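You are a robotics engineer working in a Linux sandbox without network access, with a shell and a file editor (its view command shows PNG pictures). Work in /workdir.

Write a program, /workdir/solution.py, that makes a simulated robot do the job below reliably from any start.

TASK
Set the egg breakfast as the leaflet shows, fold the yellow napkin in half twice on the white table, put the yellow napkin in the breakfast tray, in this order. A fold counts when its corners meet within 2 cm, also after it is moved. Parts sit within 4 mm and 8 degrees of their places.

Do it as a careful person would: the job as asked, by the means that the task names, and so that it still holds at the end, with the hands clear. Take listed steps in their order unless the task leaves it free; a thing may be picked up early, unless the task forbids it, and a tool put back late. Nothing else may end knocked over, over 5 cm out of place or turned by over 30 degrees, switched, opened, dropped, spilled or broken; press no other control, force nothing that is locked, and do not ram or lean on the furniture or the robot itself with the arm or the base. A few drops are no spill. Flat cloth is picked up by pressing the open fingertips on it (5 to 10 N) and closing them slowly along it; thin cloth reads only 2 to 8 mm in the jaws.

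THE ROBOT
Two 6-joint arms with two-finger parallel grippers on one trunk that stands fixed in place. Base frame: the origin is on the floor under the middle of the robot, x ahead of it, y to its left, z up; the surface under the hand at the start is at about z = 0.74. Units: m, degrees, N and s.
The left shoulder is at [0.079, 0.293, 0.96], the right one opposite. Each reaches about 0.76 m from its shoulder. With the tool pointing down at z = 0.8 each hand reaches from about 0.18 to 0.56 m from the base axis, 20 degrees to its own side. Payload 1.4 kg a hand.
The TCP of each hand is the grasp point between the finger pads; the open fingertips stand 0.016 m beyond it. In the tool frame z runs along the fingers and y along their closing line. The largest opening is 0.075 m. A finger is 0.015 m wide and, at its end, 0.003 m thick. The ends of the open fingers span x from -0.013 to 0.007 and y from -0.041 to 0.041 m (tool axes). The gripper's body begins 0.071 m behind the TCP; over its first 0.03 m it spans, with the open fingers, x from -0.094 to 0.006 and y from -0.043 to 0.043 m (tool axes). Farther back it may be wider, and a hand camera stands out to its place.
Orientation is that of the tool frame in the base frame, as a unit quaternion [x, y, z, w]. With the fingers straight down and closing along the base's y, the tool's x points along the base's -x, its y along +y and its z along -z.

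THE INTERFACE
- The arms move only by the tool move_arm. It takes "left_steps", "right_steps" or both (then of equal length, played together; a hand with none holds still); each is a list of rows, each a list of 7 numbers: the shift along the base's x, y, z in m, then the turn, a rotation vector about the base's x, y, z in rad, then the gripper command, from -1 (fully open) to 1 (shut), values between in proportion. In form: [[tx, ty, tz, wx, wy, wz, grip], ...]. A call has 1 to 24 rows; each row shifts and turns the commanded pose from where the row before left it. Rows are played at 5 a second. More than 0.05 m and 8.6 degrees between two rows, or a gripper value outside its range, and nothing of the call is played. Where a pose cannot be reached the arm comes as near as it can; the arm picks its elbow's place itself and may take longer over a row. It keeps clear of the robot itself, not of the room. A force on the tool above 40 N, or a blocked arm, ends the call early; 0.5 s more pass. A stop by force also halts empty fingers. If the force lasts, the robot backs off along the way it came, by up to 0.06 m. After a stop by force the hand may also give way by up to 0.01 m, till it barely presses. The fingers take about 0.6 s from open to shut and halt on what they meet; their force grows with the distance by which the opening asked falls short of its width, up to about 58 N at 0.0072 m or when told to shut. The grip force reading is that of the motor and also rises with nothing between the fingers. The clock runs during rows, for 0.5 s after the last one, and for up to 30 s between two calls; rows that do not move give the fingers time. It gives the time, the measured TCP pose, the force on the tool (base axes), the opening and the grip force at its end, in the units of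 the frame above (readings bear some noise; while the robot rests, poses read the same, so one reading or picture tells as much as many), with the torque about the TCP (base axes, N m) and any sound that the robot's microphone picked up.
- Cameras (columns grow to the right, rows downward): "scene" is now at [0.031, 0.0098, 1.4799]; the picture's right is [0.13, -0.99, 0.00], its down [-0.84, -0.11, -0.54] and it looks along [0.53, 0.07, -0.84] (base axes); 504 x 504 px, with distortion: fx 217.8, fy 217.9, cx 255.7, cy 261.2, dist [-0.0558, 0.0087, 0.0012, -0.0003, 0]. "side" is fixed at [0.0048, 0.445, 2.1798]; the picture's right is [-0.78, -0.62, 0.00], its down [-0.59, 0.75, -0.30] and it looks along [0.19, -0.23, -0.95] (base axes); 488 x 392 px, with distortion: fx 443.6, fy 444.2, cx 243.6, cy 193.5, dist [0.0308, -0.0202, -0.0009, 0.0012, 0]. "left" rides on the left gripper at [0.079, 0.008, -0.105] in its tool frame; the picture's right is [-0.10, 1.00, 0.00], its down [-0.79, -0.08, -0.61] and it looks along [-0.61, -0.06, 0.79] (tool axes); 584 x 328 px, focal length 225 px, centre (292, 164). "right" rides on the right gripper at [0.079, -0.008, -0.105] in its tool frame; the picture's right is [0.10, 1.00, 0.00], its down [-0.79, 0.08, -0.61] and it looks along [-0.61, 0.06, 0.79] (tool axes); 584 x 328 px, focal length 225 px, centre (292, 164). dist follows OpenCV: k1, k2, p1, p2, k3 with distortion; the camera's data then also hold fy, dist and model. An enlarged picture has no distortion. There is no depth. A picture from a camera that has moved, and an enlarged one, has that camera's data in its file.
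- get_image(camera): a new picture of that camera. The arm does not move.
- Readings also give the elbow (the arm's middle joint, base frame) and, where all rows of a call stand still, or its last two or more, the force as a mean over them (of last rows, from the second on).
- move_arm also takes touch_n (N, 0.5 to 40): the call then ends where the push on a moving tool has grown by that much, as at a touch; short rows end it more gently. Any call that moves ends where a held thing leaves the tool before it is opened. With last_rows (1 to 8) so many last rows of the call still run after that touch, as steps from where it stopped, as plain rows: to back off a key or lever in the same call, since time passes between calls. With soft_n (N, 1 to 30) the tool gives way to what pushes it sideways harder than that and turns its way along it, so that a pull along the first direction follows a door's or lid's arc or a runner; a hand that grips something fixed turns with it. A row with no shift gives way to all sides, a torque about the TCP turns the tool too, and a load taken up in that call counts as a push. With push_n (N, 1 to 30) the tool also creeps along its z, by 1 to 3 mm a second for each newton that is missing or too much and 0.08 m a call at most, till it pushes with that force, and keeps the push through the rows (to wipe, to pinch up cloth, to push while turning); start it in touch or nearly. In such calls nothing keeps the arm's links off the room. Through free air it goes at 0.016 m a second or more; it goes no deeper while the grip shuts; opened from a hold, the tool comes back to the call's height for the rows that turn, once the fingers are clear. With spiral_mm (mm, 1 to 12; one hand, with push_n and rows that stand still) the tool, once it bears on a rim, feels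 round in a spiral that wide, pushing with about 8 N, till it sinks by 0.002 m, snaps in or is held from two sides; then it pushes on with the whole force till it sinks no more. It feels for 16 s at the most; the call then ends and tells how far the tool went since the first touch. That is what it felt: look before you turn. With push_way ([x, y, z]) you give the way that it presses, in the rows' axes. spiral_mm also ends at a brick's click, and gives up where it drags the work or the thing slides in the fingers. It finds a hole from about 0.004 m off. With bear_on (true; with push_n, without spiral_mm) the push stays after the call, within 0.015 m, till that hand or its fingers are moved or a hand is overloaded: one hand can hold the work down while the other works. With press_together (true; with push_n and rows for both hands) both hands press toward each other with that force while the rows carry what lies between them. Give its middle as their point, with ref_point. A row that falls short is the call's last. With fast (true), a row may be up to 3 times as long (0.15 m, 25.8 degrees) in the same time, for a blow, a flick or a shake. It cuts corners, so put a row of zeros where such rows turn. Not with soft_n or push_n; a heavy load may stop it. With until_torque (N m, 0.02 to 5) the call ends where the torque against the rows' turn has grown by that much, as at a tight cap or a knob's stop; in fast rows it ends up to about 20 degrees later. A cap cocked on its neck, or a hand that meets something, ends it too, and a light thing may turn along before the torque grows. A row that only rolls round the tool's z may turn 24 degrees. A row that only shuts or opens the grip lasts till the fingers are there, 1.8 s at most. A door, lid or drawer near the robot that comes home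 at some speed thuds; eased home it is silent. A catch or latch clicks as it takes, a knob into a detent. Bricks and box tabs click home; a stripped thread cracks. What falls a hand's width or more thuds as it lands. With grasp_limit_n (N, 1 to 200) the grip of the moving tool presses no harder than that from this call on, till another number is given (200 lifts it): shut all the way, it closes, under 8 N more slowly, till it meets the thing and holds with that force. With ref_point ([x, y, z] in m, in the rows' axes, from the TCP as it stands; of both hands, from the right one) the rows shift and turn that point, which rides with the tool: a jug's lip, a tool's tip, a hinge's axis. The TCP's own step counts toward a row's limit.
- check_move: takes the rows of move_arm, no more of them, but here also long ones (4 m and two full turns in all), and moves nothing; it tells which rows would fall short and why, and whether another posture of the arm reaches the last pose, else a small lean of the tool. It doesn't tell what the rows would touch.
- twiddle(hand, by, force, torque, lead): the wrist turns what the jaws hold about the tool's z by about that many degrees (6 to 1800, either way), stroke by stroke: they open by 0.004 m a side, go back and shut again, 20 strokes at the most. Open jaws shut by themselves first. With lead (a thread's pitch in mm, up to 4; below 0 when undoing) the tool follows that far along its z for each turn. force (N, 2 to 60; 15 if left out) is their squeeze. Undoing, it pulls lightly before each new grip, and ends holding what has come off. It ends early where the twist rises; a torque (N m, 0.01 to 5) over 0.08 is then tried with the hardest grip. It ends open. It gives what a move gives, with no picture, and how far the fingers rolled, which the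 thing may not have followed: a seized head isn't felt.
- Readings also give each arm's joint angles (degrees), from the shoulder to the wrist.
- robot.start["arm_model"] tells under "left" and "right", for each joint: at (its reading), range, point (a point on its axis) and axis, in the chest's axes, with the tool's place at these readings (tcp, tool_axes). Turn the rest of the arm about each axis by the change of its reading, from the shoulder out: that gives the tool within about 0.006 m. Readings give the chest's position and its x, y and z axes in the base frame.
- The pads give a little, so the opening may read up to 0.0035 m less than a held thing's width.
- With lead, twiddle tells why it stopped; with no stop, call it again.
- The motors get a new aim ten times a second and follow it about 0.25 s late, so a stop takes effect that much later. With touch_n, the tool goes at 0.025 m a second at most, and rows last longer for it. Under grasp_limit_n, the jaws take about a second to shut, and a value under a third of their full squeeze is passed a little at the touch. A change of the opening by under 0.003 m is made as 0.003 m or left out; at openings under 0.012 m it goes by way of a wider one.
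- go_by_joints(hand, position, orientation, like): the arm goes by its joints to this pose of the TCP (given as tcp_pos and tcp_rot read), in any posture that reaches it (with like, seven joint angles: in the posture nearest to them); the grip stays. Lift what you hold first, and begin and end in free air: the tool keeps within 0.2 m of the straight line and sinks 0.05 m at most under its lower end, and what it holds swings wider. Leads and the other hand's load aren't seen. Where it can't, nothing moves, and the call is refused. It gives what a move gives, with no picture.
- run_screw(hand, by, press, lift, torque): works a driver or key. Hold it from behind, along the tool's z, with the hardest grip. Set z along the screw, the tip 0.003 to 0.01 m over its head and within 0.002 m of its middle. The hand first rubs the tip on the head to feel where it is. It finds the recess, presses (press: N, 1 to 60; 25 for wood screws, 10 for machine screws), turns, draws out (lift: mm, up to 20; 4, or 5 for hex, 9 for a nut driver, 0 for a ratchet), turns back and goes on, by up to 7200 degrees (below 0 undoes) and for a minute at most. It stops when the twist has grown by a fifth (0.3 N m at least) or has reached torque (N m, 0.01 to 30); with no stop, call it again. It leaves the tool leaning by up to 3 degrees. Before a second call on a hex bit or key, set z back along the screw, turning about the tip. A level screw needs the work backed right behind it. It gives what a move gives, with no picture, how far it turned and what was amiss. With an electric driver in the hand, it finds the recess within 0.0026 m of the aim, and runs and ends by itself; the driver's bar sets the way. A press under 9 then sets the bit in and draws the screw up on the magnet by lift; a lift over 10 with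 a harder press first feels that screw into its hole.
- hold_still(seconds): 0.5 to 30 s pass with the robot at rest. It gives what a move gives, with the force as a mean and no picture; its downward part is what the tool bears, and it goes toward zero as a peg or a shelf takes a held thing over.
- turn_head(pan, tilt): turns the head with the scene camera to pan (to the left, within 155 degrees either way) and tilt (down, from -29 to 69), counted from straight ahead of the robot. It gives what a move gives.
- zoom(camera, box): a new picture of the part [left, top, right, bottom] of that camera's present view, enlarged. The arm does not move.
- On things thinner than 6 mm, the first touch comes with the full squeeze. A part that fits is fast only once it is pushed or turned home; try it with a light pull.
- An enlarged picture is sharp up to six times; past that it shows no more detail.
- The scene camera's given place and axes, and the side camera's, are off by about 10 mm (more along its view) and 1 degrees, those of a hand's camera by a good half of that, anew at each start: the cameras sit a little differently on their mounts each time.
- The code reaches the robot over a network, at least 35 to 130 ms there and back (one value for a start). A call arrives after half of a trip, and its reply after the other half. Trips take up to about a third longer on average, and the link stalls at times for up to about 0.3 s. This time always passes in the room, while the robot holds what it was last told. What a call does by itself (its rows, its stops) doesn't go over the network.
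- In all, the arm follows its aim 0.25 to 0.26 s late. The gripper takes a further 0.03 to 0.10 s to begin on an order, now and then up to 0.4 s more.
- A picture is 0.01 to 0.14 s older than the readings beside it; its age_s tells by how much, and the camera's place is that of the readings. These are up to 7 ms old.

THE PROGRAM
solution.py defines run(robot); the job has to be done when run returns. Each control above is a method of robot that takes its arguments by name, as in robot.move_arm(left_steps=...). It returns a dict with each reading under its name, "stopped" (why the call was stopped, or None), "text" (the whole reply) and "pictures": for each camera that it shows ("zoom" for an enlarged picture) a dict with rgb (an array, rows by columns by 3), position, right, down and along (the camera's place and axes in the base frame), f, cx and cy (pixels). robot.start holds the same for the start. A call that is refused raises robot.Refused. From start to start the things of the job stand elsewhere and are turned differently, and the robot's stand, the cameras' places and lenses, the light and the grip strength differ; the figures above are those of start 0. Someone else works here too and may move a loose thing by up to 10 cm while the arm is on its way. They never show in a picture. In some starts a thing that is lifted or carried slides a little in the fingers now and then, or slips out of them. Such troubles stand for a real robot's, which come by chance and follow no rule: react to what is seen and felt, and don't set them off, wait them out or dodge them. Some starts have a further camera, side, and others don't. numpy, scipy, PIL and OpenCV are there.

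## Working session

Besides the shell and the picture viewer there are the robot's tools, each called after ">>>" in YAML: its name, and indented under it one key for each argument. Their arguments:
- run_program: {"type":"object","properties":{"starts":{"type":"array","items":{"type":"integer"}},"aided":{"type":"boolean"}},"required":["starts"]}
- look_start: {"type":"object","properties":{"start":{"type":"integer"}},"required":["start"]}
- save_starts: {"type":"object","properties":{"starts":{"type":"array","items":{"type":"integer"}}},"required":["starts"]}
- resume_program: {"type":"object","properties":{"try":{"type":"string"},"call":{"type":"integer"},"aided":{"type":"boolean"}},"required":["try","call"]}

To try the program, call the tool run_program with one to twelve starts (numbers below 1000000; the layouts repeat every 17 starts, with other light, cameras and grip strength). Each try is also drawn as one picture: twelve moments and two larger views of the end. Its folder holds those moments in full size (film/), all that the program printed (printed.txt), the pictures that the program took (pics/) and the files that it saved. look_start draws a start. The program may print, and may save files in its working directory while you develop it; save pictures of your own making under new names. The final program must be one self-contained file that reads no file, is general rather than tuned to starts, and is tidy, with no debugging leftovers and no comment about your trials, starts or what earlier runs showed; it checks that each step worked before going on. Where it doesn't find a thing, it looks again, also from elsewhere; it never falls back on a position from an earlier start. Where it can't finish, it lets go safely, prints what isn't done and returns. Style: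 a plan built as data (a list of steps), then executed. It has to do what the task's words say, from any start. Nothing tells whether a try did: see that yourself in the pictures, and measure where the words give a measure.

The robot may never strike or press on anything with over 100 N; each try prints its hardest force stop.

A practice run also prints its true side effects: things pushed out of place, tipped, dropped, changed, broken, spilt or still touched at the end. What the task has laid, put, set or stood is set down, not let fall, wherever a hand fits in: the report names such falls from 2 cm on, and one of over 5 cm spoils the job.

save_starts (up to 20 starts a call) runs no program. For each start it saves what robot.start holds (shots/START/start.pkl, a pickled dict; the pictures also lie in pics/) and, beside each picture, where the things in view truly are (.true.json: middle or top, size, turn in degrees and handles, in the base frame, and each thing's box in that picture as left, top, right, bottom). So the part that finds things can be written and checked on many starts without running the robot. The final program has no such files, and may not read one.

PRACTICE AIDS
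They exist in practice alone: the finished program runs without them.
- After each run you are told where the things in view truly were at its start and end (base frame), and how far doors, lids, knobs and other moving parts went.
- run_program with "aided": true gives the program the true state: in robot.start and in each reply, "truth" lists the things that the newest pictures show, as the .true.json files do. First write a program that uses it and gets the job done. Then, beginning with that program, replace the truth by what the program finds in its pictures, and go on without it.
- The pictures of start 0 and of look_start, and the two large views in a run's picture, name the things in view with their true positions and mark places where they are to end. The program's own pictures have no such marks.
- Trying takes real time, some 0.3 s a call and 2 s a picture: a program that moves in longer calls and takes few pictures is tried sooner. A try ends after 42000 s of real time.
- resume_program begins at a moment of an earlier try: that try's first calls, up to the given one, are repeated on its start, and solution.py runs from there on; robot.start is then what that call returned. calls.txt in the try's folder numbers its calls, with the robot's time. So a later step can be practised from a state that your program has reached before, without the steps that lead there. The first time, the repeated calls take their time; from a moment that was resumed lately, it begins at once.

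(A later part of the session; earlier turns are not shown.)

```bash
cd /workdir && cat src/p1_math.py src/p2_vision.py
```

```text
"""Sets the egg breakfast, folds the napkin twice and lays it in the tray.

Everything is found by fitting the outlines of known shapes to camera pictures.  Poses are 4 x 4
matrices in the base frame; lengths are metres and angles radians, unless a name says degrees.
"""
import cv2
import numpy as np
from scipy.ndimage import maximum_filter, uniform_filter1d
from scipy.spatial.transform import Rotation

MM = 1e-3
DEG = np.pi / 180
TABLE = 0.74
X, Y, Z = np.eye(3)


class Trouble(Exception):
    """A step didn't go as planned."""


# ---------------------------------------------------------------- geometry

def unit(v):
    v = np.asarray(v, float)
    return v / (np.linalg.norm(v, axis=-1, keepdims=True) + 1e-12)


def norm(v):
    return float(np.linalg.norm(v))


def wrap(angle):
    return (angle + np.pi) % (2 * np.pi) - np.pi


def heading(v):
    return float(np.arctan2(v[1], v[0]))


def level(angle):
    """The level direction with that heading."""
    return np.array([np.cos(angle), np.sin(angle), 0])


def between(a, b):
    """The rotation vector that turns one direction into another."""
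    axis = np.cross(a, b)
    return unit(axis) * np.arctan2(norm(axis), a @ b)


def rot(vector):
    return cv2.Rodrigues(np.asarray(vector, float))[0]


def rotvec(matrix):
    return Rotation.from_matrix(matrix[:3, :3]).as_rotvec()


def pose(position=(0, 0, 0), rotation=None):
    T = np.eye(4)
    T[:3, 3] = position
    if rotation is not None:
        T[:3, :3] = rotation
    return T


def inv(T):
    return pose(-T[:3, :3].T @ T[:3, 3], T[:3, :3].T)


def apply(T, points):
    return np.asarray(points) @ T[:3, :3].T + T[:3, 3]


def shifted(T, by):
    return pose(T[:3, 3] + by, T[:3, :3])


def nudge(x, pivot):
    """The motion that turns by x[3:] about the pivot and then shifts by x[:3]."""
    R = rot(x[3:])
    return pose(pivot + x[:3] - R @ pivot, R)


def motion(T, pivot):
    """The inverse of nudge."""
    return np.r_[apply(T, pivot) - pivot, rotvec(T)]


def blend(A, B, share):
    return nudge(share * motion(B @ inv(A), A[:3, 3]), A[:3, 3]) @ A


def spread(shift, turn, frame=np.eye(3)):
    """The covariance of a pose from its standard deviations along and about the axes of a frame."""
    axes = np.kron(np.eye(2), frame[:3, :3]) * np.r_[np.ones(3) * shift, np.ones(3) * turn]
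    return axes @ axes.T


def pointing(yaw, tilt=0.0, lean=0.0):
    """A tool rotation: fingers down, tipped towards the heading yaw by tilt and to its left by lean."""
    return rot(yaw * Z) @ rot(lean * X) @ rot(-tilt * Y) @ np.diag([-1.0, 1.0, -1.0])


def segment(a, b, n):
    """Points along a straight edge, each with the step to the next."""
    a, b = np.asarray(a, float), np.asarray(b, float)
    return np.c_[a + (np.arange(n)[:, None] + 0.5) / n * (b - a), np.tile((b - a) / n, (n, 1))]


def circle(centre, radius, n):
    """Points and steps round a level circle, anticlockwise."""
    a = np.arange(n) * 2 * np.pi / n
    c, s = np.cos(a), np.sin(a)
    return np.c_[centre + radius * np.c_[c, s, 0 * a], a[1] * radius * np.c_[-s, c, 0 * a]]


def backwards(edges):
    return edges * [1, 1, 1, -1, -1, -1]


def box(x0, x1, y0, y1, z0=TABLE, z1=TABLE):
    return np.array([[x, y, z] for x in (x0, x1) for y in (y0, y1) for z in (z0, z1)])


def outside(points, low, high):
    """The signed distances of points from a box."""
    d = np.maximum(low - points, points - high)
    return np.linalg.norm(np.maximum(d, 0), axis=-1) + np.minimum(d.max(-1), 0)


def lattice(first, second):
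    """All sums of a row of one array and a row of another."""
    return (np.asarray(first)[:, None] + second).reshape(-1, 3)


# ---------------------------------------------------------------- pictures and outline fitting

class Picture:
    """An undistorted picture.  Its channels are log brightness, log red/blue and log red/green."""

    def __init__(self, data):
        self.rgb = data['rgb']
        self.size = np.array(self.rgb.shape[1::-1])
        self.pose = self.placed(data)
        self.f, self.centre = data['f'], np.array([data['cx'], data['cy']]) - 0.5
        log = np.log(cv2.GaussianBlur(self.rgb.astype(np.float32), (0, 0), 0.7) + 12)
        self.channels = np.dstack([log.mean(2), log[..., 0] - log[..., 2], log[..., 0] - log[..., 1]])
        self.blocked, self.blurred = np.zeros(self.rgb.shape[:2], np.uint8), {}

    @staticmethod
    def placed(data):
        """The camera's pose as the robot gives it."""
        axes = np.array([data['right'], data['down'], data['along']]).T
        return pose(data['position'], Rotation.from_matrix(axes).as_matrix())

    @property
    def eye(self):
        return self.pose[:3, 3]

    def depth(self, points):
        return (points - self.eye) @ self.pose[:3, 2]

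    def project(self, points):
        C = (points - self.eye) @ self.pose[:3, :3]
        return C[..., :2] / np.maximum(C[..., 2:], 1e-3) * self.f + self.centre

    def onto(self, pixels, z):
        """Where the pixels' rays meet the level plane at height z."""
        flat = (np.asarray(pixels, float) - self.centre) / self.f
        rays = flat @ self.pose[:3, :2].T + self.pose[:3, 2]
        return self.eye + rays * ((z - self.eye[2]) / rays[..., 2:])

    def scale(self, point):
        """Pixels to the metre at a point."""
        return self.f / max(float(self.depth(point)), 0.08)

    def slopes(self, blur):
        """The steps of the channels to the right and downwards, at a scale of so many pixels."""
        blur = 0.8 * 1.4 ** round(np.log(max(blur / 0.8, 1)) / np.log(1.4))
        if blur not in self.blurred:
            smooth = cv2.GaussianBlur(self.channels, (0, 0), np.sqrt(blur ** 2 - 0.49))
            self.blurred[blur] = [np.gradient(smooth, axis=axis) * np.float32(blur / 0.8) for axis in (1, 0)]
        return self.blurred[blur]

    def white(self):
        """The channels of the white table, which is most of what is bright at its height."""
        pixels = self.project(lattice(np.arange(0.3, 0.66, 0.01)[:, None] * X + TABLE * Z,
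                                      np.arange(-0.7, 0.3, 0.01)[:, None] * Y))
        values = sample(self.channels, pixels[None, self.shows(pixels)])[0]
        values = values[values[:, 1] <= np.percentile(values[:, 1], 20) + 0.3]
        return np.median(values[values[:, 0] >= np.median(values[:, 0])], axis=0)

    def shows(self, pixels, border=3):
        inside = ((pixels > border) & (pixels < self.size - 1 - border)).all(-1)
        at = np.clip(pixels, 0, self.size - 1).astype(int)
        return inside & (self.blocked[at[..., 1], at[..., 0]] == 0)

    def block(self, points, grow=2):
        """Rules out the part of the picture that a convex body covers."""
        points = points[self.depth(points) > 0.01]
        if len(points) > 2:
            hull = cv2.convexHull(np.clip(self.project(points), -3e4, 3e4).astype(np.int32))
            cv2.fillConvexPoly(self.blocked, hull, 1)
            cv2.polylines(self.blocked, [hull], True, 1, 2 * int(grow) + 1)


def sample(image, pixels):
    pixels = pixels.astype(np.float32)
    return cv2.remap(image, pixels[..., 0], pixels[..., 1], cv2.INTER_LINEAR, borderMode=cv2.BORDER_REPLICATE)


# Edges run so that the body is on their left as the camera sees it.  An edge detector gets the steps
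# of the channels across an edge, from the body outwards, and tells how much each looks like its edge.

def any_edge(step):
    return (step[..., 0] / 0.035) ** 2 + (step[..., 1] / 0.03) ** 2


def lit_edge(step):
    return (np.minimum(step[..., 0], -0.3 * step[..., 0]) / 0.03) ** 2


def dark_edge(step):
    return (np.maximum(step[..., 0], 0) / 0.08) ** 2


def gated(step, colour_change):
    """Edges count as far as the colour changes across them in the expected way."""
    return np.clip(5 * uniform_filter1d(colour_change, 5, axis=-1), 0, 1) ** 2 * any_edge(step)


def wood_edge(step):
    return gated(step, (0.17 * step[..., 1] - step[..., 2]) / 0.11)


def blue_edge(step):
    return gated(step, step[..., 1] / 0.3)


def golden_edge(step):
    return gated(step, -np.minimum(step[..., 0], step[..., 1]) / 0.3)


# A tint is a pixel's channels less those of the white table.

def redness(tint):
    return tint[..., 2] - 0.17 * tint[..., 1]


def is_blue(tint):
    return tint[..., 1] < -0.3


def is_brown(tint):
    return (tint[..., 1] > 0.35) & (redness(tint) > 0.14)


def is_golden(tint):
    return (tint[..., 1] > 0.25) & (np.abs(redness(tint) - 0.07) < 0.06)


def is_wood(tint):
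    return (tint[..., 1] > 0.3) & (redness(tint) > 0.05)


def is_dark(tint):
    return (np.abs(tint[..., 1]) < 0.3) & (tint[..., 0] < -0.8)


def is_pale(tint):
    return (np.abs(tint[..., 1]) < 0.25) & (tint[..., 0] > -0.7)


class Edges:
    """Model edges laid over one picture, with the edge strength found along each one's normal."""

    def __init__(self, picture, T, edges, detector, reach):
        points = apply(T, edges[:, :3])
        pixels = picture.project(points)
        seen = picture.shows(pixels) & (picture.depth(points) > 0.02)
        self.picture, self.points, self.pixels = picture, points[seen], pixels[seen]
        self.count = int(seen.sum())
        if self.count:
            step = 10 * (picture.project(self.points + 0.1 * edges[seen, 3:] @ T[:3, :3].T) - self.pixels)
            along, self.share = unit(step), np.minimum(np.linalg.norm(step, axis=1) / 5, 1)
            self.normal = np.c_[-along[:, 1], along[:, 0]]
            stops = np.arange(-reach - 0.5, reach + 1)
            across = self.pixels[:, None] + stops[:, None] * self.normal[:, None]
            values = sum(sample(picture.channels, across + k * along[:, None]) for k in (-1.5, 0, 1.5)) / 3
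            self.offsets = stops[1:] - 0.5
            self.strength = detector(np.diff(values, axis=1)) * picture.shows(across[:, 1:], 1)

    def pull(self, x, pivot, width):
        """Normal equations that draw the edges, moved by x, to the picture's edges nearby."""
        picture, points = self.picture, apply(nudge(x, pivot), self.points)
        pixels = picture.project(points)
        offset = ((pixels - self.pixels) * self.normal).sum(1)
        weights = self.strength * np.exp(-0.5 * ((self.offsets - offset[:, None]) / width) ** 2)
        total = weights.sum(1)
        miss = weights @ self.offsets / (total + 1e-12) - offset
        trust = self.share * total / (total + 1) / (1 + (2 * miss / width) ** 2)
        inward = -((pixels - picture.centre) * self.normal).sum(1)
        gradient = np.c_[picture.f * self.normal, inward] @ picture.pose[:3, :3].T / picture.depth(points)[:, None]
        J = np.c_[gradient, np.cross(points - pivot - x[:3], gradient)]
        return J.T @ (J * trust[:, None]), J.T @ (trust * miss), trust.sum()


class Fit:
    """A shape's pose, refined from T by its edges in some pictures.

    The covariance is that of a motion about the pivot.  The search starts from the motion x, `within` so many
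    metres of the model's edges.  support is the share of the visible model edges that the pictures bear out.
    """

    def __init__(self, shape, pictures, T, covariance, within, pivot=None, x=np.zeros(6)):
        self.pivot = T[:3, 3] if pivot is None else pivot
        prior = np.linalg.inv(covariance)
        self.information, self.support, self.count = np.zeros((6, 6)), 0.0, 0
        scales = [p.scale(T[:3, 3]) for p in pictures]
        width = within / 2
        while True:
            widths = [max(width * scale, 1.2) for scale in scales]
            now = nudge(x, self.pivot) @ T
            sets = [(Edges(p, now, edges, detector, int(2.5 * w + 2)), w) for p, w in zip(pictures, widths)
                    for edges, detector in shape.edges(apply(inv(now), p.eye), p.f)]
            sets = [(edges, w) for edges, w in sets if edges.count]
            if not sets:
                break
            start, pivot_now = x.copy(), self.pivot + x[:3]
            for _ in range(5):
                pulls = [(edges.pull(x - start, pivot_now, w), 1 / w ** 2) for edges, w in sets]
                self.information = sum(p[0] * weight for p, weight in pulls)
                drive = sum(p[1] * weight for p, weight in pulls)
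                x = x + np.linalg.solve(self.information + prior, drive - prior @ x)
            self.count = sum(edges.share.sum() for edges, _ in sets)
            self.support = sum(p[2] for p, _ in pulls) / self.count
            if max(widths) <= 1.2:
                break
            width /= 2
        self.x, self.pose = x, nudge(x, self.pivot) @ T
        self.covariance = np.linalg.inv(self.information + prior)
        self.strain = float(x @ prior @ x)


def match(picture, shape, T, shifts, grain):
    """How far a picture bears out a shape's outline at T, for each of some shifts that lie a grain apart."""
    right, down = picture.slopes(0.55 * grain * picture.scale(T[:3, 3]))
    score, seen, whole = np.zeros(len(shifts)), np.zeros(len(shifts)), 1e-9
    for edges, detector in shape.edges(apply(inv(T), picture.eye), picture.f):
        edges = edges[::1 + len(edges) // 48]
        if len(edges):
            points = apply(T, edges[:, :3])
            step = picture.project(points + edges[:, 3:] @ T[:3, :3].T) - picture.project(points)
            weight, (cos, sin) = np.linalg.norm(step, axis=1), unit(step).T[..., None].astype(np.float32)
            pixels = picture.project(points + shifts[:, None])
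            dx, dy, shown = sample(right, pixels), sample(down, pixels), picture.shows(pixels)
            across, along = detector(cos * dy - sin * dx), any_edge(cos * dx + sin * dy)
            score += (shown * across / (across + 6 * along + 0.5)) @ weight
            seen, whole = seen + shown @ weight, whole + weight.sum()
    return score / np.maximum(seen, 0.6 * whole)


def seek(picture, shape, T, doubt, pivot, reach, ways=(X, Y), turns=np.zeros((1, 3))):
    """Fits a shape from the best of some poses round T: turned about the pivot, and shifted by up to the reach."""
    grain = max(reach / 8, 1.5 / picture.scale(pivot))
    steps = np.arange(-int(reach / grain), int(reach / grain) + 1)[:, None] * grain
    shifts, starts, scores = lattice(steps * ways[0], steps * ways[1]), [], []
    for turn in turns:
        motions = np.c_[shifts, np.tile(turn, (len(shifts), 1))]
        strain = (motions @ np.linalg.inv(doubt) * motions).sum(1)
        scores.append(match(picture, shape, nudge(np.r_[0, 0, 0, turn], pivot) @ T, shifts, grain) - strain / 300)
        starts.append(motions)
    return Fit(shape, [picture], T, doubt, 2 * grain, pivot, np.vstack(starts)[np.argmax(scores)])
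```

```bash
cd /workdir && cat src/p3_shapes.py src/p5_belief.py src/p6_find.py
```

```text
# ---------------------------------------------------------------- the shapes of the things

def facing(edges, eye, up=Z):
    """Turns edges of a face round if the camera sees that face from behind."""
    return edges if (eye - edges[0, :3]) @ up > 0 else backwards(edges)


def rectangle(x0, x1, y0, y1, z, step):
    corners = np.array([[x0, y0, z], [x1, y0, z], [x1, y1, z], [x0, y1, z]])
    return [segment(a, b, max(2, int(norm(b - a) / step))) for a, b in zip(corners, np.roll(corners, -1, 0))]


def held_at(point, R, spot):
    """The tool pose with rotation R that has a spot of the tool frame at a point."""
    return pose(point - R @ spot, R)


class Tray:
    """The breakfast tray: y runs towards its row of rings, and z from its underside."""
    HALF, HEIGHT, FLOOR, WALL = np.array([120, 172]) * MM, 22 * MM, 6 * MM, 8 * MM
    RING_Y, RING_TOP, RING_WALL, ROUND = 133.8 * MM, 12 * MM, 4 * MM, 2 * MM
    RINGS = [(-84 * MM, 19.7 * MM), (-27 * MM, 16.7 * MM), (27 * MM, 16.7 * MM), (84 * MM, 19.7 * MM)]
    FITTINGS = np.array([[0, 50, 0, 112, 56, 14], [19, 68, 0, 25, 90, 21], [0, 110, 0, 108, 158, 12]]) * MM
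    BED = np.array([0, -57, 6]) * MM

    def distances(self, points):
        """How far points lie from the tray's walls and fittings, and over its floor."""
        folded = np.c_[np.abs(points[:, 0]), points[:, 1:]]
        out = (np.abs(points[:, :2]) - self.HALF).max(1)
        wall = np.hypot(np.maximum(np.abs(out + self.WALL / 2) - self.WALL / 2, 0), np.maximum(points[:, 2] - self.HEIGHT, 0))
        fittings = outside(folded[:, None], self.FITTINGS[:, :3], self.FITTINGS[:, 3:]).min(1)
        return np.minimum(wall, fittings), np.where(out < 0, points[:, 2] - self.FLOOR, 1)

    def edges(self, eye, f):
        (w, l), outline = self.HALF, []
        for side in rectangle(-w, w, -l, l, 0, 6 * MM):
            out = unit(np.cross(side[0, 3:], Z))
            beyond = (eye - side[0, :3]) @ out
            if beyond < 0:
                grazed = unit((eye[2] - self.HEIGHT) * out - beyond * Z)
                side[:, :3] += self.HEIGHT * Z + self.ROUND * (grazed - out - Z)
            outline.append(side[1:-1])
        tops = []
        for x, radius in self.RINGS:
            centre = np.array([x, self.RING_Y, self.RING_TOP])
            tops += [circle(centre, radius + self.RING_WALL, 40), backwards(circle(centre, radius, 36))]
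        tops = np.vstack(tops)
        rays = eye - tops[:, :3]
        at_rim = tops[:, :3] + rays * (self.HEIGHT - self.RING_TOP) / rays[:, 2:]
        in_sight = (np.abs(at_rim[:, :2]) < self.HALF - self.WALL - MM).all(1)
        resolved = f * self.RING_WALL * rays[:, 2] / (rays ** 2).sum(1) > 2.2
        return [(np.vstack(outline), wood_edge), (tops[in_sight & resolved], lit_edge)]


class Turned:
    """A body of revolution about z, given by the radii and heights (mm) of its profile from the foot up.

    It is gripped at the height `waist`.  `colour` tells which tints belong to its side between the
    heights `skin`, and `lines` are circles that show on it.
    """
    PAD = np.array([0, 0, 8]) * MM

    def __init__(self, profile, waist, detector, colour, skin, lines=()):
        self.r, self.h = np.array(profile, float).T * MM
        self.radius, self.height, self.width = self.r.max(), self.h[-1], 2 * self.r.max()
        self.middle, self.waist = self.height / 2 * Z, waist * MM * Z
        self.detector, self.colour, self.skin, self.lines = detector, colour, np.linspace(*skin, 4) * MM, lines
        lengths = np.r_[0, np.cumsum(np.hypot(np.diff(self.r), np.diff(self.h)))]
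        s = np.linspace(0, lengths[-1], 1 + int(lengths[-1] / (1.5 * MM)))
        r, h = np.interp(s, lengths, self.r), np.interp(s, lengths, self.h)
        self.side = np.c_[r[1:] + r[:-1], h[1:] + h[:-1]] / 2, unit(np.c_[np.diff(h), -np.diff(r)])
        self.surface = np.vstack([circle(h * Z, r, 16)[:, :3] for r, h in zip(np.r_[r[::3], r[-1]], np.r_[h[::3], h[-1]])])

    def core(self, eye):
        """Some points of the side that faces the eye."""
        return np.array([np.interp(h, self.h, self.r) * level(heading(eye) + a) + h * Z
                         for h in self.skin for a in (-0.6, 0, 0.6)])

    def stances(self):
        """The ways it may rest over the origin: upright, or lying with its top to any side."""
        lying = [rot(turn * Z) @ rot(np.pi / 2 * Y) for turn in np.arange(12) * np.pi / 6]
        return [pose()] + [pose(self.radius * Z - R @ self.middle, R) for R in lying]

    def holds(self):
        """Poses of the tool that grips it, in its own frame, each with a cost."""
        tilts = np.array([0, 10, 20, 28, 35, 41, 46, 51, 56, 61, 75, 90, 105]) * DEG
        return [(held_at(self.waist, pointing(0, tilt), self.PAD), min(abs(tilt - 0.5) / 0.3, 2) ** 2) for tilt in tilts]

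    def turns(self, T, placing):
        """The poses that are as good as T, each with a cost."""
        axis = T[:3, 2]
        R = rot(heading(axis) * Z) @ rot(np.arccos(np.clip(axis[2], -1, 1)) * Y)
        spins = np.arange(0, 360, 12 if axis[2] > 0.8 else 180) * DEG
        return [(pose(T[:3, 3], R @ rot(spin * Z)), 0) for spin in spins]

    def miss(self, T, goal):
        """The shift and the turn about the foot that take it from T to a pose as good as the goal."""
        return goal[:3, 3] - T[:3, 3], between(T[:3, 2], goal[:3, 2])

    def distance(self, points):
        """Roughly how far the points lie outside the body."""
        z = points[..., 2]
        out = np.hypot(points[..., 0], points[..., 1]) - np.interp(z, self.h, self.r)
        over = np.maximum(-z, z - self.height)
        return np.where((out > 0) & (over > 0), np.hypot(out, over), np.maximum(out, over))

    def clear(self, edges, eye, steps):
        rays = unit(edges[:, :3] - eye)
        return self.distance(edges[:, None, :3] + steps[:, None] * rays[:, None]).min(1) > -0.12 * MM

    def outline(self, eye):
        (r, h), (nr, nh) = self.side[0].T, self.side[1].T
        cosine = (r - nh * (eye[2] - h) / np.maximum(nr, 1e-3)) / max(np.hypot(eye[0], eye[1]), 1e-6)
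        r, h, nr, nh, cosine = (v[np.abs(cosine) < 1] for v in (r, h, nr, nh, cosine))
        found = [facing(circle(h * Z, r, 60), eye) for r, h in zip(self.r, self.h) if r > 0.45 * self.radius]
        for sign in (-1, 1):
            angle = heading(eye) + sign * np.arccos(cosine)
            out = np.c_[np.cos(angle), np.sin(angle), 0 * angle]
            points = out * r[:, None] + h[:, None] * Z
            found.append(np.c_[points, 1.5 * MM * unit(np.cross(eye - points, out * nr[:, None] + nh[:, None] * Z))])
        found = np.vstack(found)
        steps = np.array([0.7, 1.5, 3, 6, 10, 15, 21, 28, 36]) * MM
        return found[self.clear(found, eye, np.r_[-steps, steps])]

    def edges(self, eye, f):
        sets = [(self.outline(eye), self.detector)]
        for r, h in self.lines:
            line = circle(h * MM * Z, r * MM, 48)
            sets.append((line[self.clear(line, eye, -np.array([1, 3, 8, 20]) * MM)], any_edge))
        return sets


class Egg(Turned):
    """In a cup it turns about the point BALL."""
    PAD, BALL = np.array([1, 0, 10]) * MM, 21.5 * MM * Z

    def __init__(self, detector, colour):
        a = np.linspace(-np.pi / 2, np.pi / 2, 61)
        r = np.cos(a) * (1 - 0.112 * np.sin(a) + 0.072 * np.sin(a) ** 3)
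        super().__init__(np.c_[21.6 * r / r.max(), 29.05 * (1 + np.sin(a))], 26, detector, colour, (26, 52))

    def outline(self, eye):
        """Points spread evenly round the outline, found as the hull of the surface seen from the eye."""
        view = unit(eye - self.middle)
        across = unit(np.cross(view, Z + 1e-3 * X))
        angles = np.arange(64) * np.pi / 32
        ways = np.cos(angles)[:, None] * across + np.sin(angles)[:, None] * np.cross(view, across)
        normals = unit(ways + view * self.radius / norm(eye - self.middle))
        level = np.hypot(normals[:, 0], normals[:, 1])
        k = (level[:, None] * self.r + normals[:, 2:] * self.h).argmax(1)
        points = np.c_[unit(normals[:, :2]) * self.r[k, None], self.h[k]]
        return np.c_[points, 2.3 * MM * unit(np.cross(eye - points, normals))]


class Spoon:
    """The egg spoon: x runs from its middle towards the bowl, and z from the handle's underside."""
    END, NECK, HALF, ROUND = -59 * MM, 24 * MM, np.array([0, 5.2, 2.2]) * MM, 1.5 * MM
    BOWL, BOWL_HALF = np.array([41, 0, 5.8]) * MM, np.array([16, 12, 1]) * MM
    width, radius, middle, waist = 10 * MM, 12 * MM, 2.5 * MM * Z, 2.5 * MM * Z

    def __init__(self, colour):
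        self.colour = colour
        self.rim = circle(np.zeros(3), 1, 40) * np.tile(self.BOWL_HALF, 2) + np.r_[self.BOWL, 0, 0, 0]
        self.surface = np.vstack([self.rim[::4, :3]] + [box(x, x + 20 * MM, -5 * MM, 5 * MM, 0, 5 * MM)
                                                        for x in (self.END, -10 * MM)])

    def core(self, eye):
        return np.array([[x, 0, 5] for x in (-48, -32, -16, 0, 16, 34, 46)]) * MM

    def stances(self):
        return [pose(rotation=rot(turn * Z)) for turn in np.arange(72) * 5 * DEG]

    def holds(self):
        return [(held_at(self.waist, pointing(yaw, tilt * DEG), np.array([1, 0, depth]) * MM), (tilt / 25) ** 2 + cost)
                for yaw in (0, np.pi) for tilt in (-24, -12, 0, 12, 24) for depth, cost in ((11.5, 0), (14, 6))]

    def turns(self, T, placing):
        """It may be set down rolled about its handle, as it then settles flat."""
        rolls = np.array([0, -12, 12, -22, 22, -31, 31, -38, 38] if placing else [0])
        return [(T @ nudge(np.r_[0, 0, 0, roll * DEG * X], self.waist), (roll / 15) ** 2) for roll in rolls]

    def miss(self, T, goal):
        return apply(goal, self.waist) - apply(T, self.waist), between(T[:3, 0], goal[:3, 0])

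    def distance(self, points):
        return np.minimum(outside(points, [self.END, -self.HALF[1], 0], [self.NECK, self.HALF[1], 2 * self.HALF[2]]),
                          outside(points, self.BOWL * X - self.BOWL_HALF, self.BOWL + self.BOWL_HALF))

    def edges(self, eye, f):
        found = [self.rim[(self.rim[:, 0] > self.NECK + 5 * MM)]]
        for way in (X, -X):
            out = unit(np.cross(way, eye - self.middle))
            at = self.middle + np.sign(out) * (self.HALF - self.ROUND) * [0, 1, 1] + self.ROUND * out
            ends = [at + (self.END + 2 * MM) * X, at + (self.NECK - 2 * MM) * X]
            found.append(segment(*ends[::int(way[0])], 32))
        top = self.END * X + (self.middle + np.sign(eye[0] - self.END) * (self.HALF - 0.5 * MM) * Z)
        found.append(segment(top + 3 * MM * Y, top - 3 * MM * Y, 4))
        return [(np.vstack(found), golden_edge)]


class Backdrop:
    """The leaning wall behind which the leaflet stands."""

    def distance(self, points):
        return 0.2 * points[..., 2] - points[..., 0]


class Sunk:
    """A shape of which only the part above a height can be seen."""

    def __init__(self, shape, depth):
        self.shape, self.depth = shape, depth
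        self.middle, self.core, self.colour = shape.middle, shape.core, shape.colour

    def edges(self, eye, f):
        return [(edges[edges[:, 2] > self.depth], detector) for edges, detector in self.shape.edges(eye, f)]


TRAY = Tray()
CUP = Turned([(19.1, 0), (19.1, 6.5), (8.5, 10.5), (8.5, 15.8), (15.2, 21.4), (22.4, 31.3), (23.6, 40.5), (22.8, 41.5)],
             36, any_edge, is_blue, (14, 38), [(19.8, 41.5)])
SHAKER = [(15.9, 0), (16, 0.2), (16, 48.4), (12, 54.7)]
SALT, PEPPER = (Turned(SHAKER, 36, any_edge, colour, (10, 36), [(16, 42.2), (12, 54.7)]) for colour in (is_pale, is_dark))
BROWN_EGG, WHITE_EGG = Egg(any_edge, is_brown), Egg(any_edge, is_pale)
SPOON = Spoon(is_golden)


class Fingers:
    """The outline of the fingers as the hand's own camera sees it, in the tool frame."""
    BACK = np.array([[6, 2.66, 15.5], [5.4, 7.58, -9.8], [5.6, 22.03, -45]]) * MM
    HULL = np.array([[7, 0, 16], [7, 3, 16], [-5, 0, 16], [-13, 0, 8], [-42, 0, -20], [7, 7.6, -10]]) * MM
    ROOT = np.array([[7, 0, -10], [7, 7.6, -10], [-32, 0, -10], [7, 23, -45], [7, 25, -70], [7, -40, -70],
                     [-94, 0, -60], [-94, 23, -70], [-42, 0, -20]]) * MM

    def __init__(self, gap):
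        self.gap = gap

    def both(self, points):
        return [(points + self.gap / 2 * Y) * [1, side, 1] for side in (-1, 1)]

    def edges(self, eye, f):
        found = []
        for side, (tip, knee, root) in zip((-1, 1), self.both(self.BACK)):
            end = np.array([6 * MM, side * (self.gap / 2 + 1.5 * MM), 16 * MM])
            edges = np.vstack([segment(root, knee, 18)[3:-1], segment(knee, tip, 10)[1:-1],
                               segment(end + side * 0.5 * MM * Y, end - side * 0.5 * MM * Y, 3)])
            found.append(edges if side > 0 else backwards(edges))
        return [(np.vstack(found), dark_edge)]


# ---------------------------------------------------------------- calibration

class Belief:
    """A Kalman filter over the tray's pose and the errors of the cameras' mounts and of the arms."""
    SCENE, TRAY = slice(0, 6), slice(6, 9)
    JOINTS, MOUNT = {'left': slice(9, 24), 'right': slice(30, 45)}, {'left': slice(24, 30), 'right': slice(45, 51)}

    def __init__(self, body):
        self.body = body
        joints, sag = np.radians([0.8, 1, 1, 2, 2, 2]), np.radians([0.4, 0.6, 0.3])
        base, mount = np.r_[[4 * MM] * 3, [0.3 * DEG] * 3], np.r_[3 * MM, 3 * MM, 6 * MM, [0.35 * DEG] * 3]
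        scene = np.r_[7 * MM, 7 * MM, 15 * MM, [0.8 * DEG] * 3]
        self.P = np.diag(np.r_[scene, np.zeros(3), np.tile(np.r_[joints, sag, base, mount], 2)] ** 2)
        self.x = np.zeros(len(self.P))

    @property
    def tray(self):
        return self.tray_at(self.x)

    def tray_at(self, x):
        east, north, turn = x[self.TRAY]
        return pose([east, north, TABLE], rot(turn * Z))

    def put_tray(self, T, shift=8 * MM, turn=3 * DEG):
        """Forgets where the tray was, and takes T as the new guess."""
        self.x[self.TRAY] = T[0, 3], T[1, 3], heading(T[:, 0])
        self.P[self.TRAY], self.P[:, self.TRAY] = 0, 0
        self.P[self.TRAY, self.TRAY] = np.diag([shift, shift, turn]) ** 2

    def loosen_tray(self):
        """Allows for the tray having been nudged."""
        self.P[self.TRAY, self.TRAY] += np.diag([1 * MM, 1 * MM, 0.3 * DEG]) ** 2

    def mount(self, arm, x):
        return arm.mount @ nudge(x[self.MOUNT[arm.side]], np.zeros(3))

    def camera(self, arm, x):
        """The true pose of an arm's camera or, with no arm, of the scene camera."""
        if arm is None:
            return Picture.placed(self.body.lenses['scene']) @ nudge(x[self.SCENE], np.zeros(3))
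        return arm.true(arm.q, x[self.JOINTS[arm.side]]) @ self.mount(arm, x)

    def look(self, arm=None, around=None):
        """A picture with its true pose: the whole view, or one enlarged to hold the points `around`."""
        name = arm.side if arm else 'scene'
        lens, camera = self.body.lenses[name], self.camera(arm, self.x)
        picture = self.body.picture(name, None if around is None else frame(lens, apply(inv(camera), around)))
        if arm:
            arm.q = arm.inverse(picture.pose @ inv(arm.mount))
        picture.pose = self.camera(arm, self.x)
        if arm:
            fingers = Fingers(arm.gap)
            for part in fingers.both(fingers.HULL) + fingers.both(fingers.ROOT):
                picture.block(apply(arm.pose, part), 4 * picture.f / lens['f'])
        return picture

    def observe(self, pictures, shape, relative, slack, within, pivot=None, least=0.3):
        """Fits a shape whose pose in the camera's frame is relative(x), and learns from a good fit."""
        camera = pictures[0].pose
        T = camera @ relative(self.x)
        pivot = T[:3, 3] if pivot is None else pivot
        steps = 1e-5 * np.eye(len(self.x))
        H = np.array([motion(camera @ relative(self.x + step) @ inv(T), pivot) for step in steps]).T / 1e-5
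        S = H @ self.P @ H.T + slack
        fit = Fit(shape, pictures, T, S, within, pivot)
        if fit.support < least or fit.count < 20 or fit.strain > 60:
            return None
        gain = self.P @ H.T @ np.linalg.inv(S)
        self.x += gain @ fit.x
        self.P -= gain @ (S - fit.covariance) @ gain.T
        for arm in self.body.arms:
            arm.errors = self.x[self.JOINTS[arm.side]].copy()
        return fit

    def see_tray(self, arm, pictures, within):
        """Learns from pictures of the tray, and corrects their poses by it."""
        slack = spread(1.2 * MM, 0.25 * DEG) if arm else spread(0.6 * MM, 0.15 * DEG)
        fit = self.observe(pictures, TRAY, lambda x: inv(self.camera(arm, x)) @ self.tray_at(x), slack, within)
        if fit:
            for picture in pictures:
                picture.pose = self.tray @ inv(fit.pose) @ picture.pose
        return fit

    def see_fingers(self, arm, picture):
        """Learns from the fingers' outline how the hand's camera is mounted."""
        blocked, picture.blocked = picture.blocked, np.zeros_like(picture.blocked)
        fit = self.observe([picture], Fingers(arm.gap), lambda x: inv(self.mount(arm, x)),
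                           spread(0.3 * MM, 0.1 * DEG), 8 * MM)
        picture.pose, picture.blocked = self.camera(arm, self.x), blocked
        return fit


def frame(lens, points):
    """The box of a camera's picture, in its own proportions, that holds points of the camera's frame."""
    size = np.array(lens['rgb'].shape[1::-1], float)
    pixels = points[:, :2] / np.maximum(points[:, 2:], 0.02) * lens['f'] + [lens['cx'], lens['cy']]
    low, high = np.clip(pixels.min(0), 0, size), np.clip(pixels.max(0), 0, size)
    half = size * max(((high - low) / size).max(), 1 / 6) / 2
    middle = np.clip((low + high) / 2, half, size - half)
    return np.r_[middle - half, middle + half]

# ---------------------------------------------------------------- finding things anywhere in a picture

def tray_guess(picture):
    """The pose, but for a half turn, of the patch of wood that is most like the tray."""
    cell = 4 * MM
    xs, ys = np.arange(0.1, 0.9, cell), np.arange(-0.7, 0.7, cell)
    pixels = picture.project(lattice(xs[:, None] * X + (TABLE + 0.01) * Z, ys[:, None] * Y)).reshape(len(xs), -1, 2)
    wood = (is_wood(sample(picture.channels, pixels) - picture.white()) & picture.shows(pixels)).astype(np.float32)
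    steps = np.arange(-60, 61)[:, None] * cell
    offsets, found = lattice(steps * X, steps * Y), []
    for turn in np.arange(0, np.pi, 4 * DEG):
        out = (np.abs(offsets @ rot(turn * Z))[:, :2] - TRAY.HALF).max(1).reshape(len(steps), -1)
        stencil = (out < 0) / (out < 0).sum() - (np.abs(out - 0.012) < 0.012) / (np.abs(out - 0.012) < 0.012).sum()
        _, score, _, (j, i) = cv2.minMaxLoc(cv2.filter2D(wood, -1, stencil, borderType=cv2.BORDER_CONSTANT))
        found.append((score, xs[i], ys[j], turn))
    score, x, y, turn = max(found)
    return pose([x, y, TABLE], rot(turn * Z)) if score > 0.4 else None


def colour_share(picture, white, shape, T, shifts=np.zeros((1, 3))):
    """How much of a shape's side has its colour, for each of some shifts."""
    pixels = picture.project(apply(T, shape.core(apply(inv(T), picture.eye))) + shifts[:, None])
    shown = picture.shows(pixels)
    return (shape.colour(sample(picture.channels, pixels) - white) & shown).sum(1) / np.maximum(shown.sum(1), 5)


def resting_doubt(shape, T, shift=3 * MM):
    """How far from a stance a thing may rest."""
    return spread(shift, (np.array([0.8, 0.8, 4]) if T[2, 2] > 0.7 else 10) * DEG)


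def scan(picture, white, shape, nearest):
    """Scored fits of a shape at its likeliest places on the table, from x = nearest on."""
    grain, tile = 3 * MM, 0.12
    steps = np.arange(-tile / 2, tile / 2, grain)[:, None]
    shifts = lattice(steps * X, steps * Y)
    busy = cv2.blur(np.minimum(any_edge(np.hypot(*picture.slopes(1))), 4), (21, 21))
    peaks = []
    for centre in lattice(np.arange(nearest + tile / 2, 0.8, tile)[:, None] * X, np.arange(-0.84, 0.5, tile)[:, None] * Y):
        centre = centre + (TABLE + 3 * MM) * Z
        pixels = picture.project(centre + shape.middle + shifts)[None]
        likely = picture.shows(pixels) & shape.colour(sample(picture.channels, pixels) - white)
        near = shifts[(likely & (sample(busy, pixels) > 0.08))[0]]
        for stance in shape.stances() if len(near) else ():
            T = shifted(stance, centre)
            share = colour_share(picture, white, shape, T, near)
            left = near[share > 0.6]
            if len(left):
                score = match(picture, shape, T, left, grain) * share[share > 0.6]
                for _ in range(2):
                    best = left[score.argmax()]
                    peaks.append((score.max() * (1 if T[2, 2] > 0.7 else 0.9), shifted(T, best)))
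                    score[np.linalg.norm(left - best, axis=1) < 0.025] = 0
    found = []
    for score, T in sorted(peaks, key=lambda peak: -peak[0]):
        if len(found) < 4 and all(norm(apply(T, shape.middle) - apply(U, shape.middle)) > 0.025 for _, U in found):
            found.append((score, T))
    return [appraise(picture, white, shape, T, resting_doubt(shape, T)) for _, T in found]


def appraise(picture, white, shape, T, doubt):
    """Fits a shape near T, and scores the result by its outline and its colour."""
    fit = Fit(shape, [picture], T, doubt, 4 * MM, apply(T, shape.middle))
    outline = match(picture, shape, fit.pose, np.zeros((1, 3)), 1.5 * MM)[0]
    fit.score = float(outline * colour_share(picture, white, shape, fit.pose)[0])
    return fit
```

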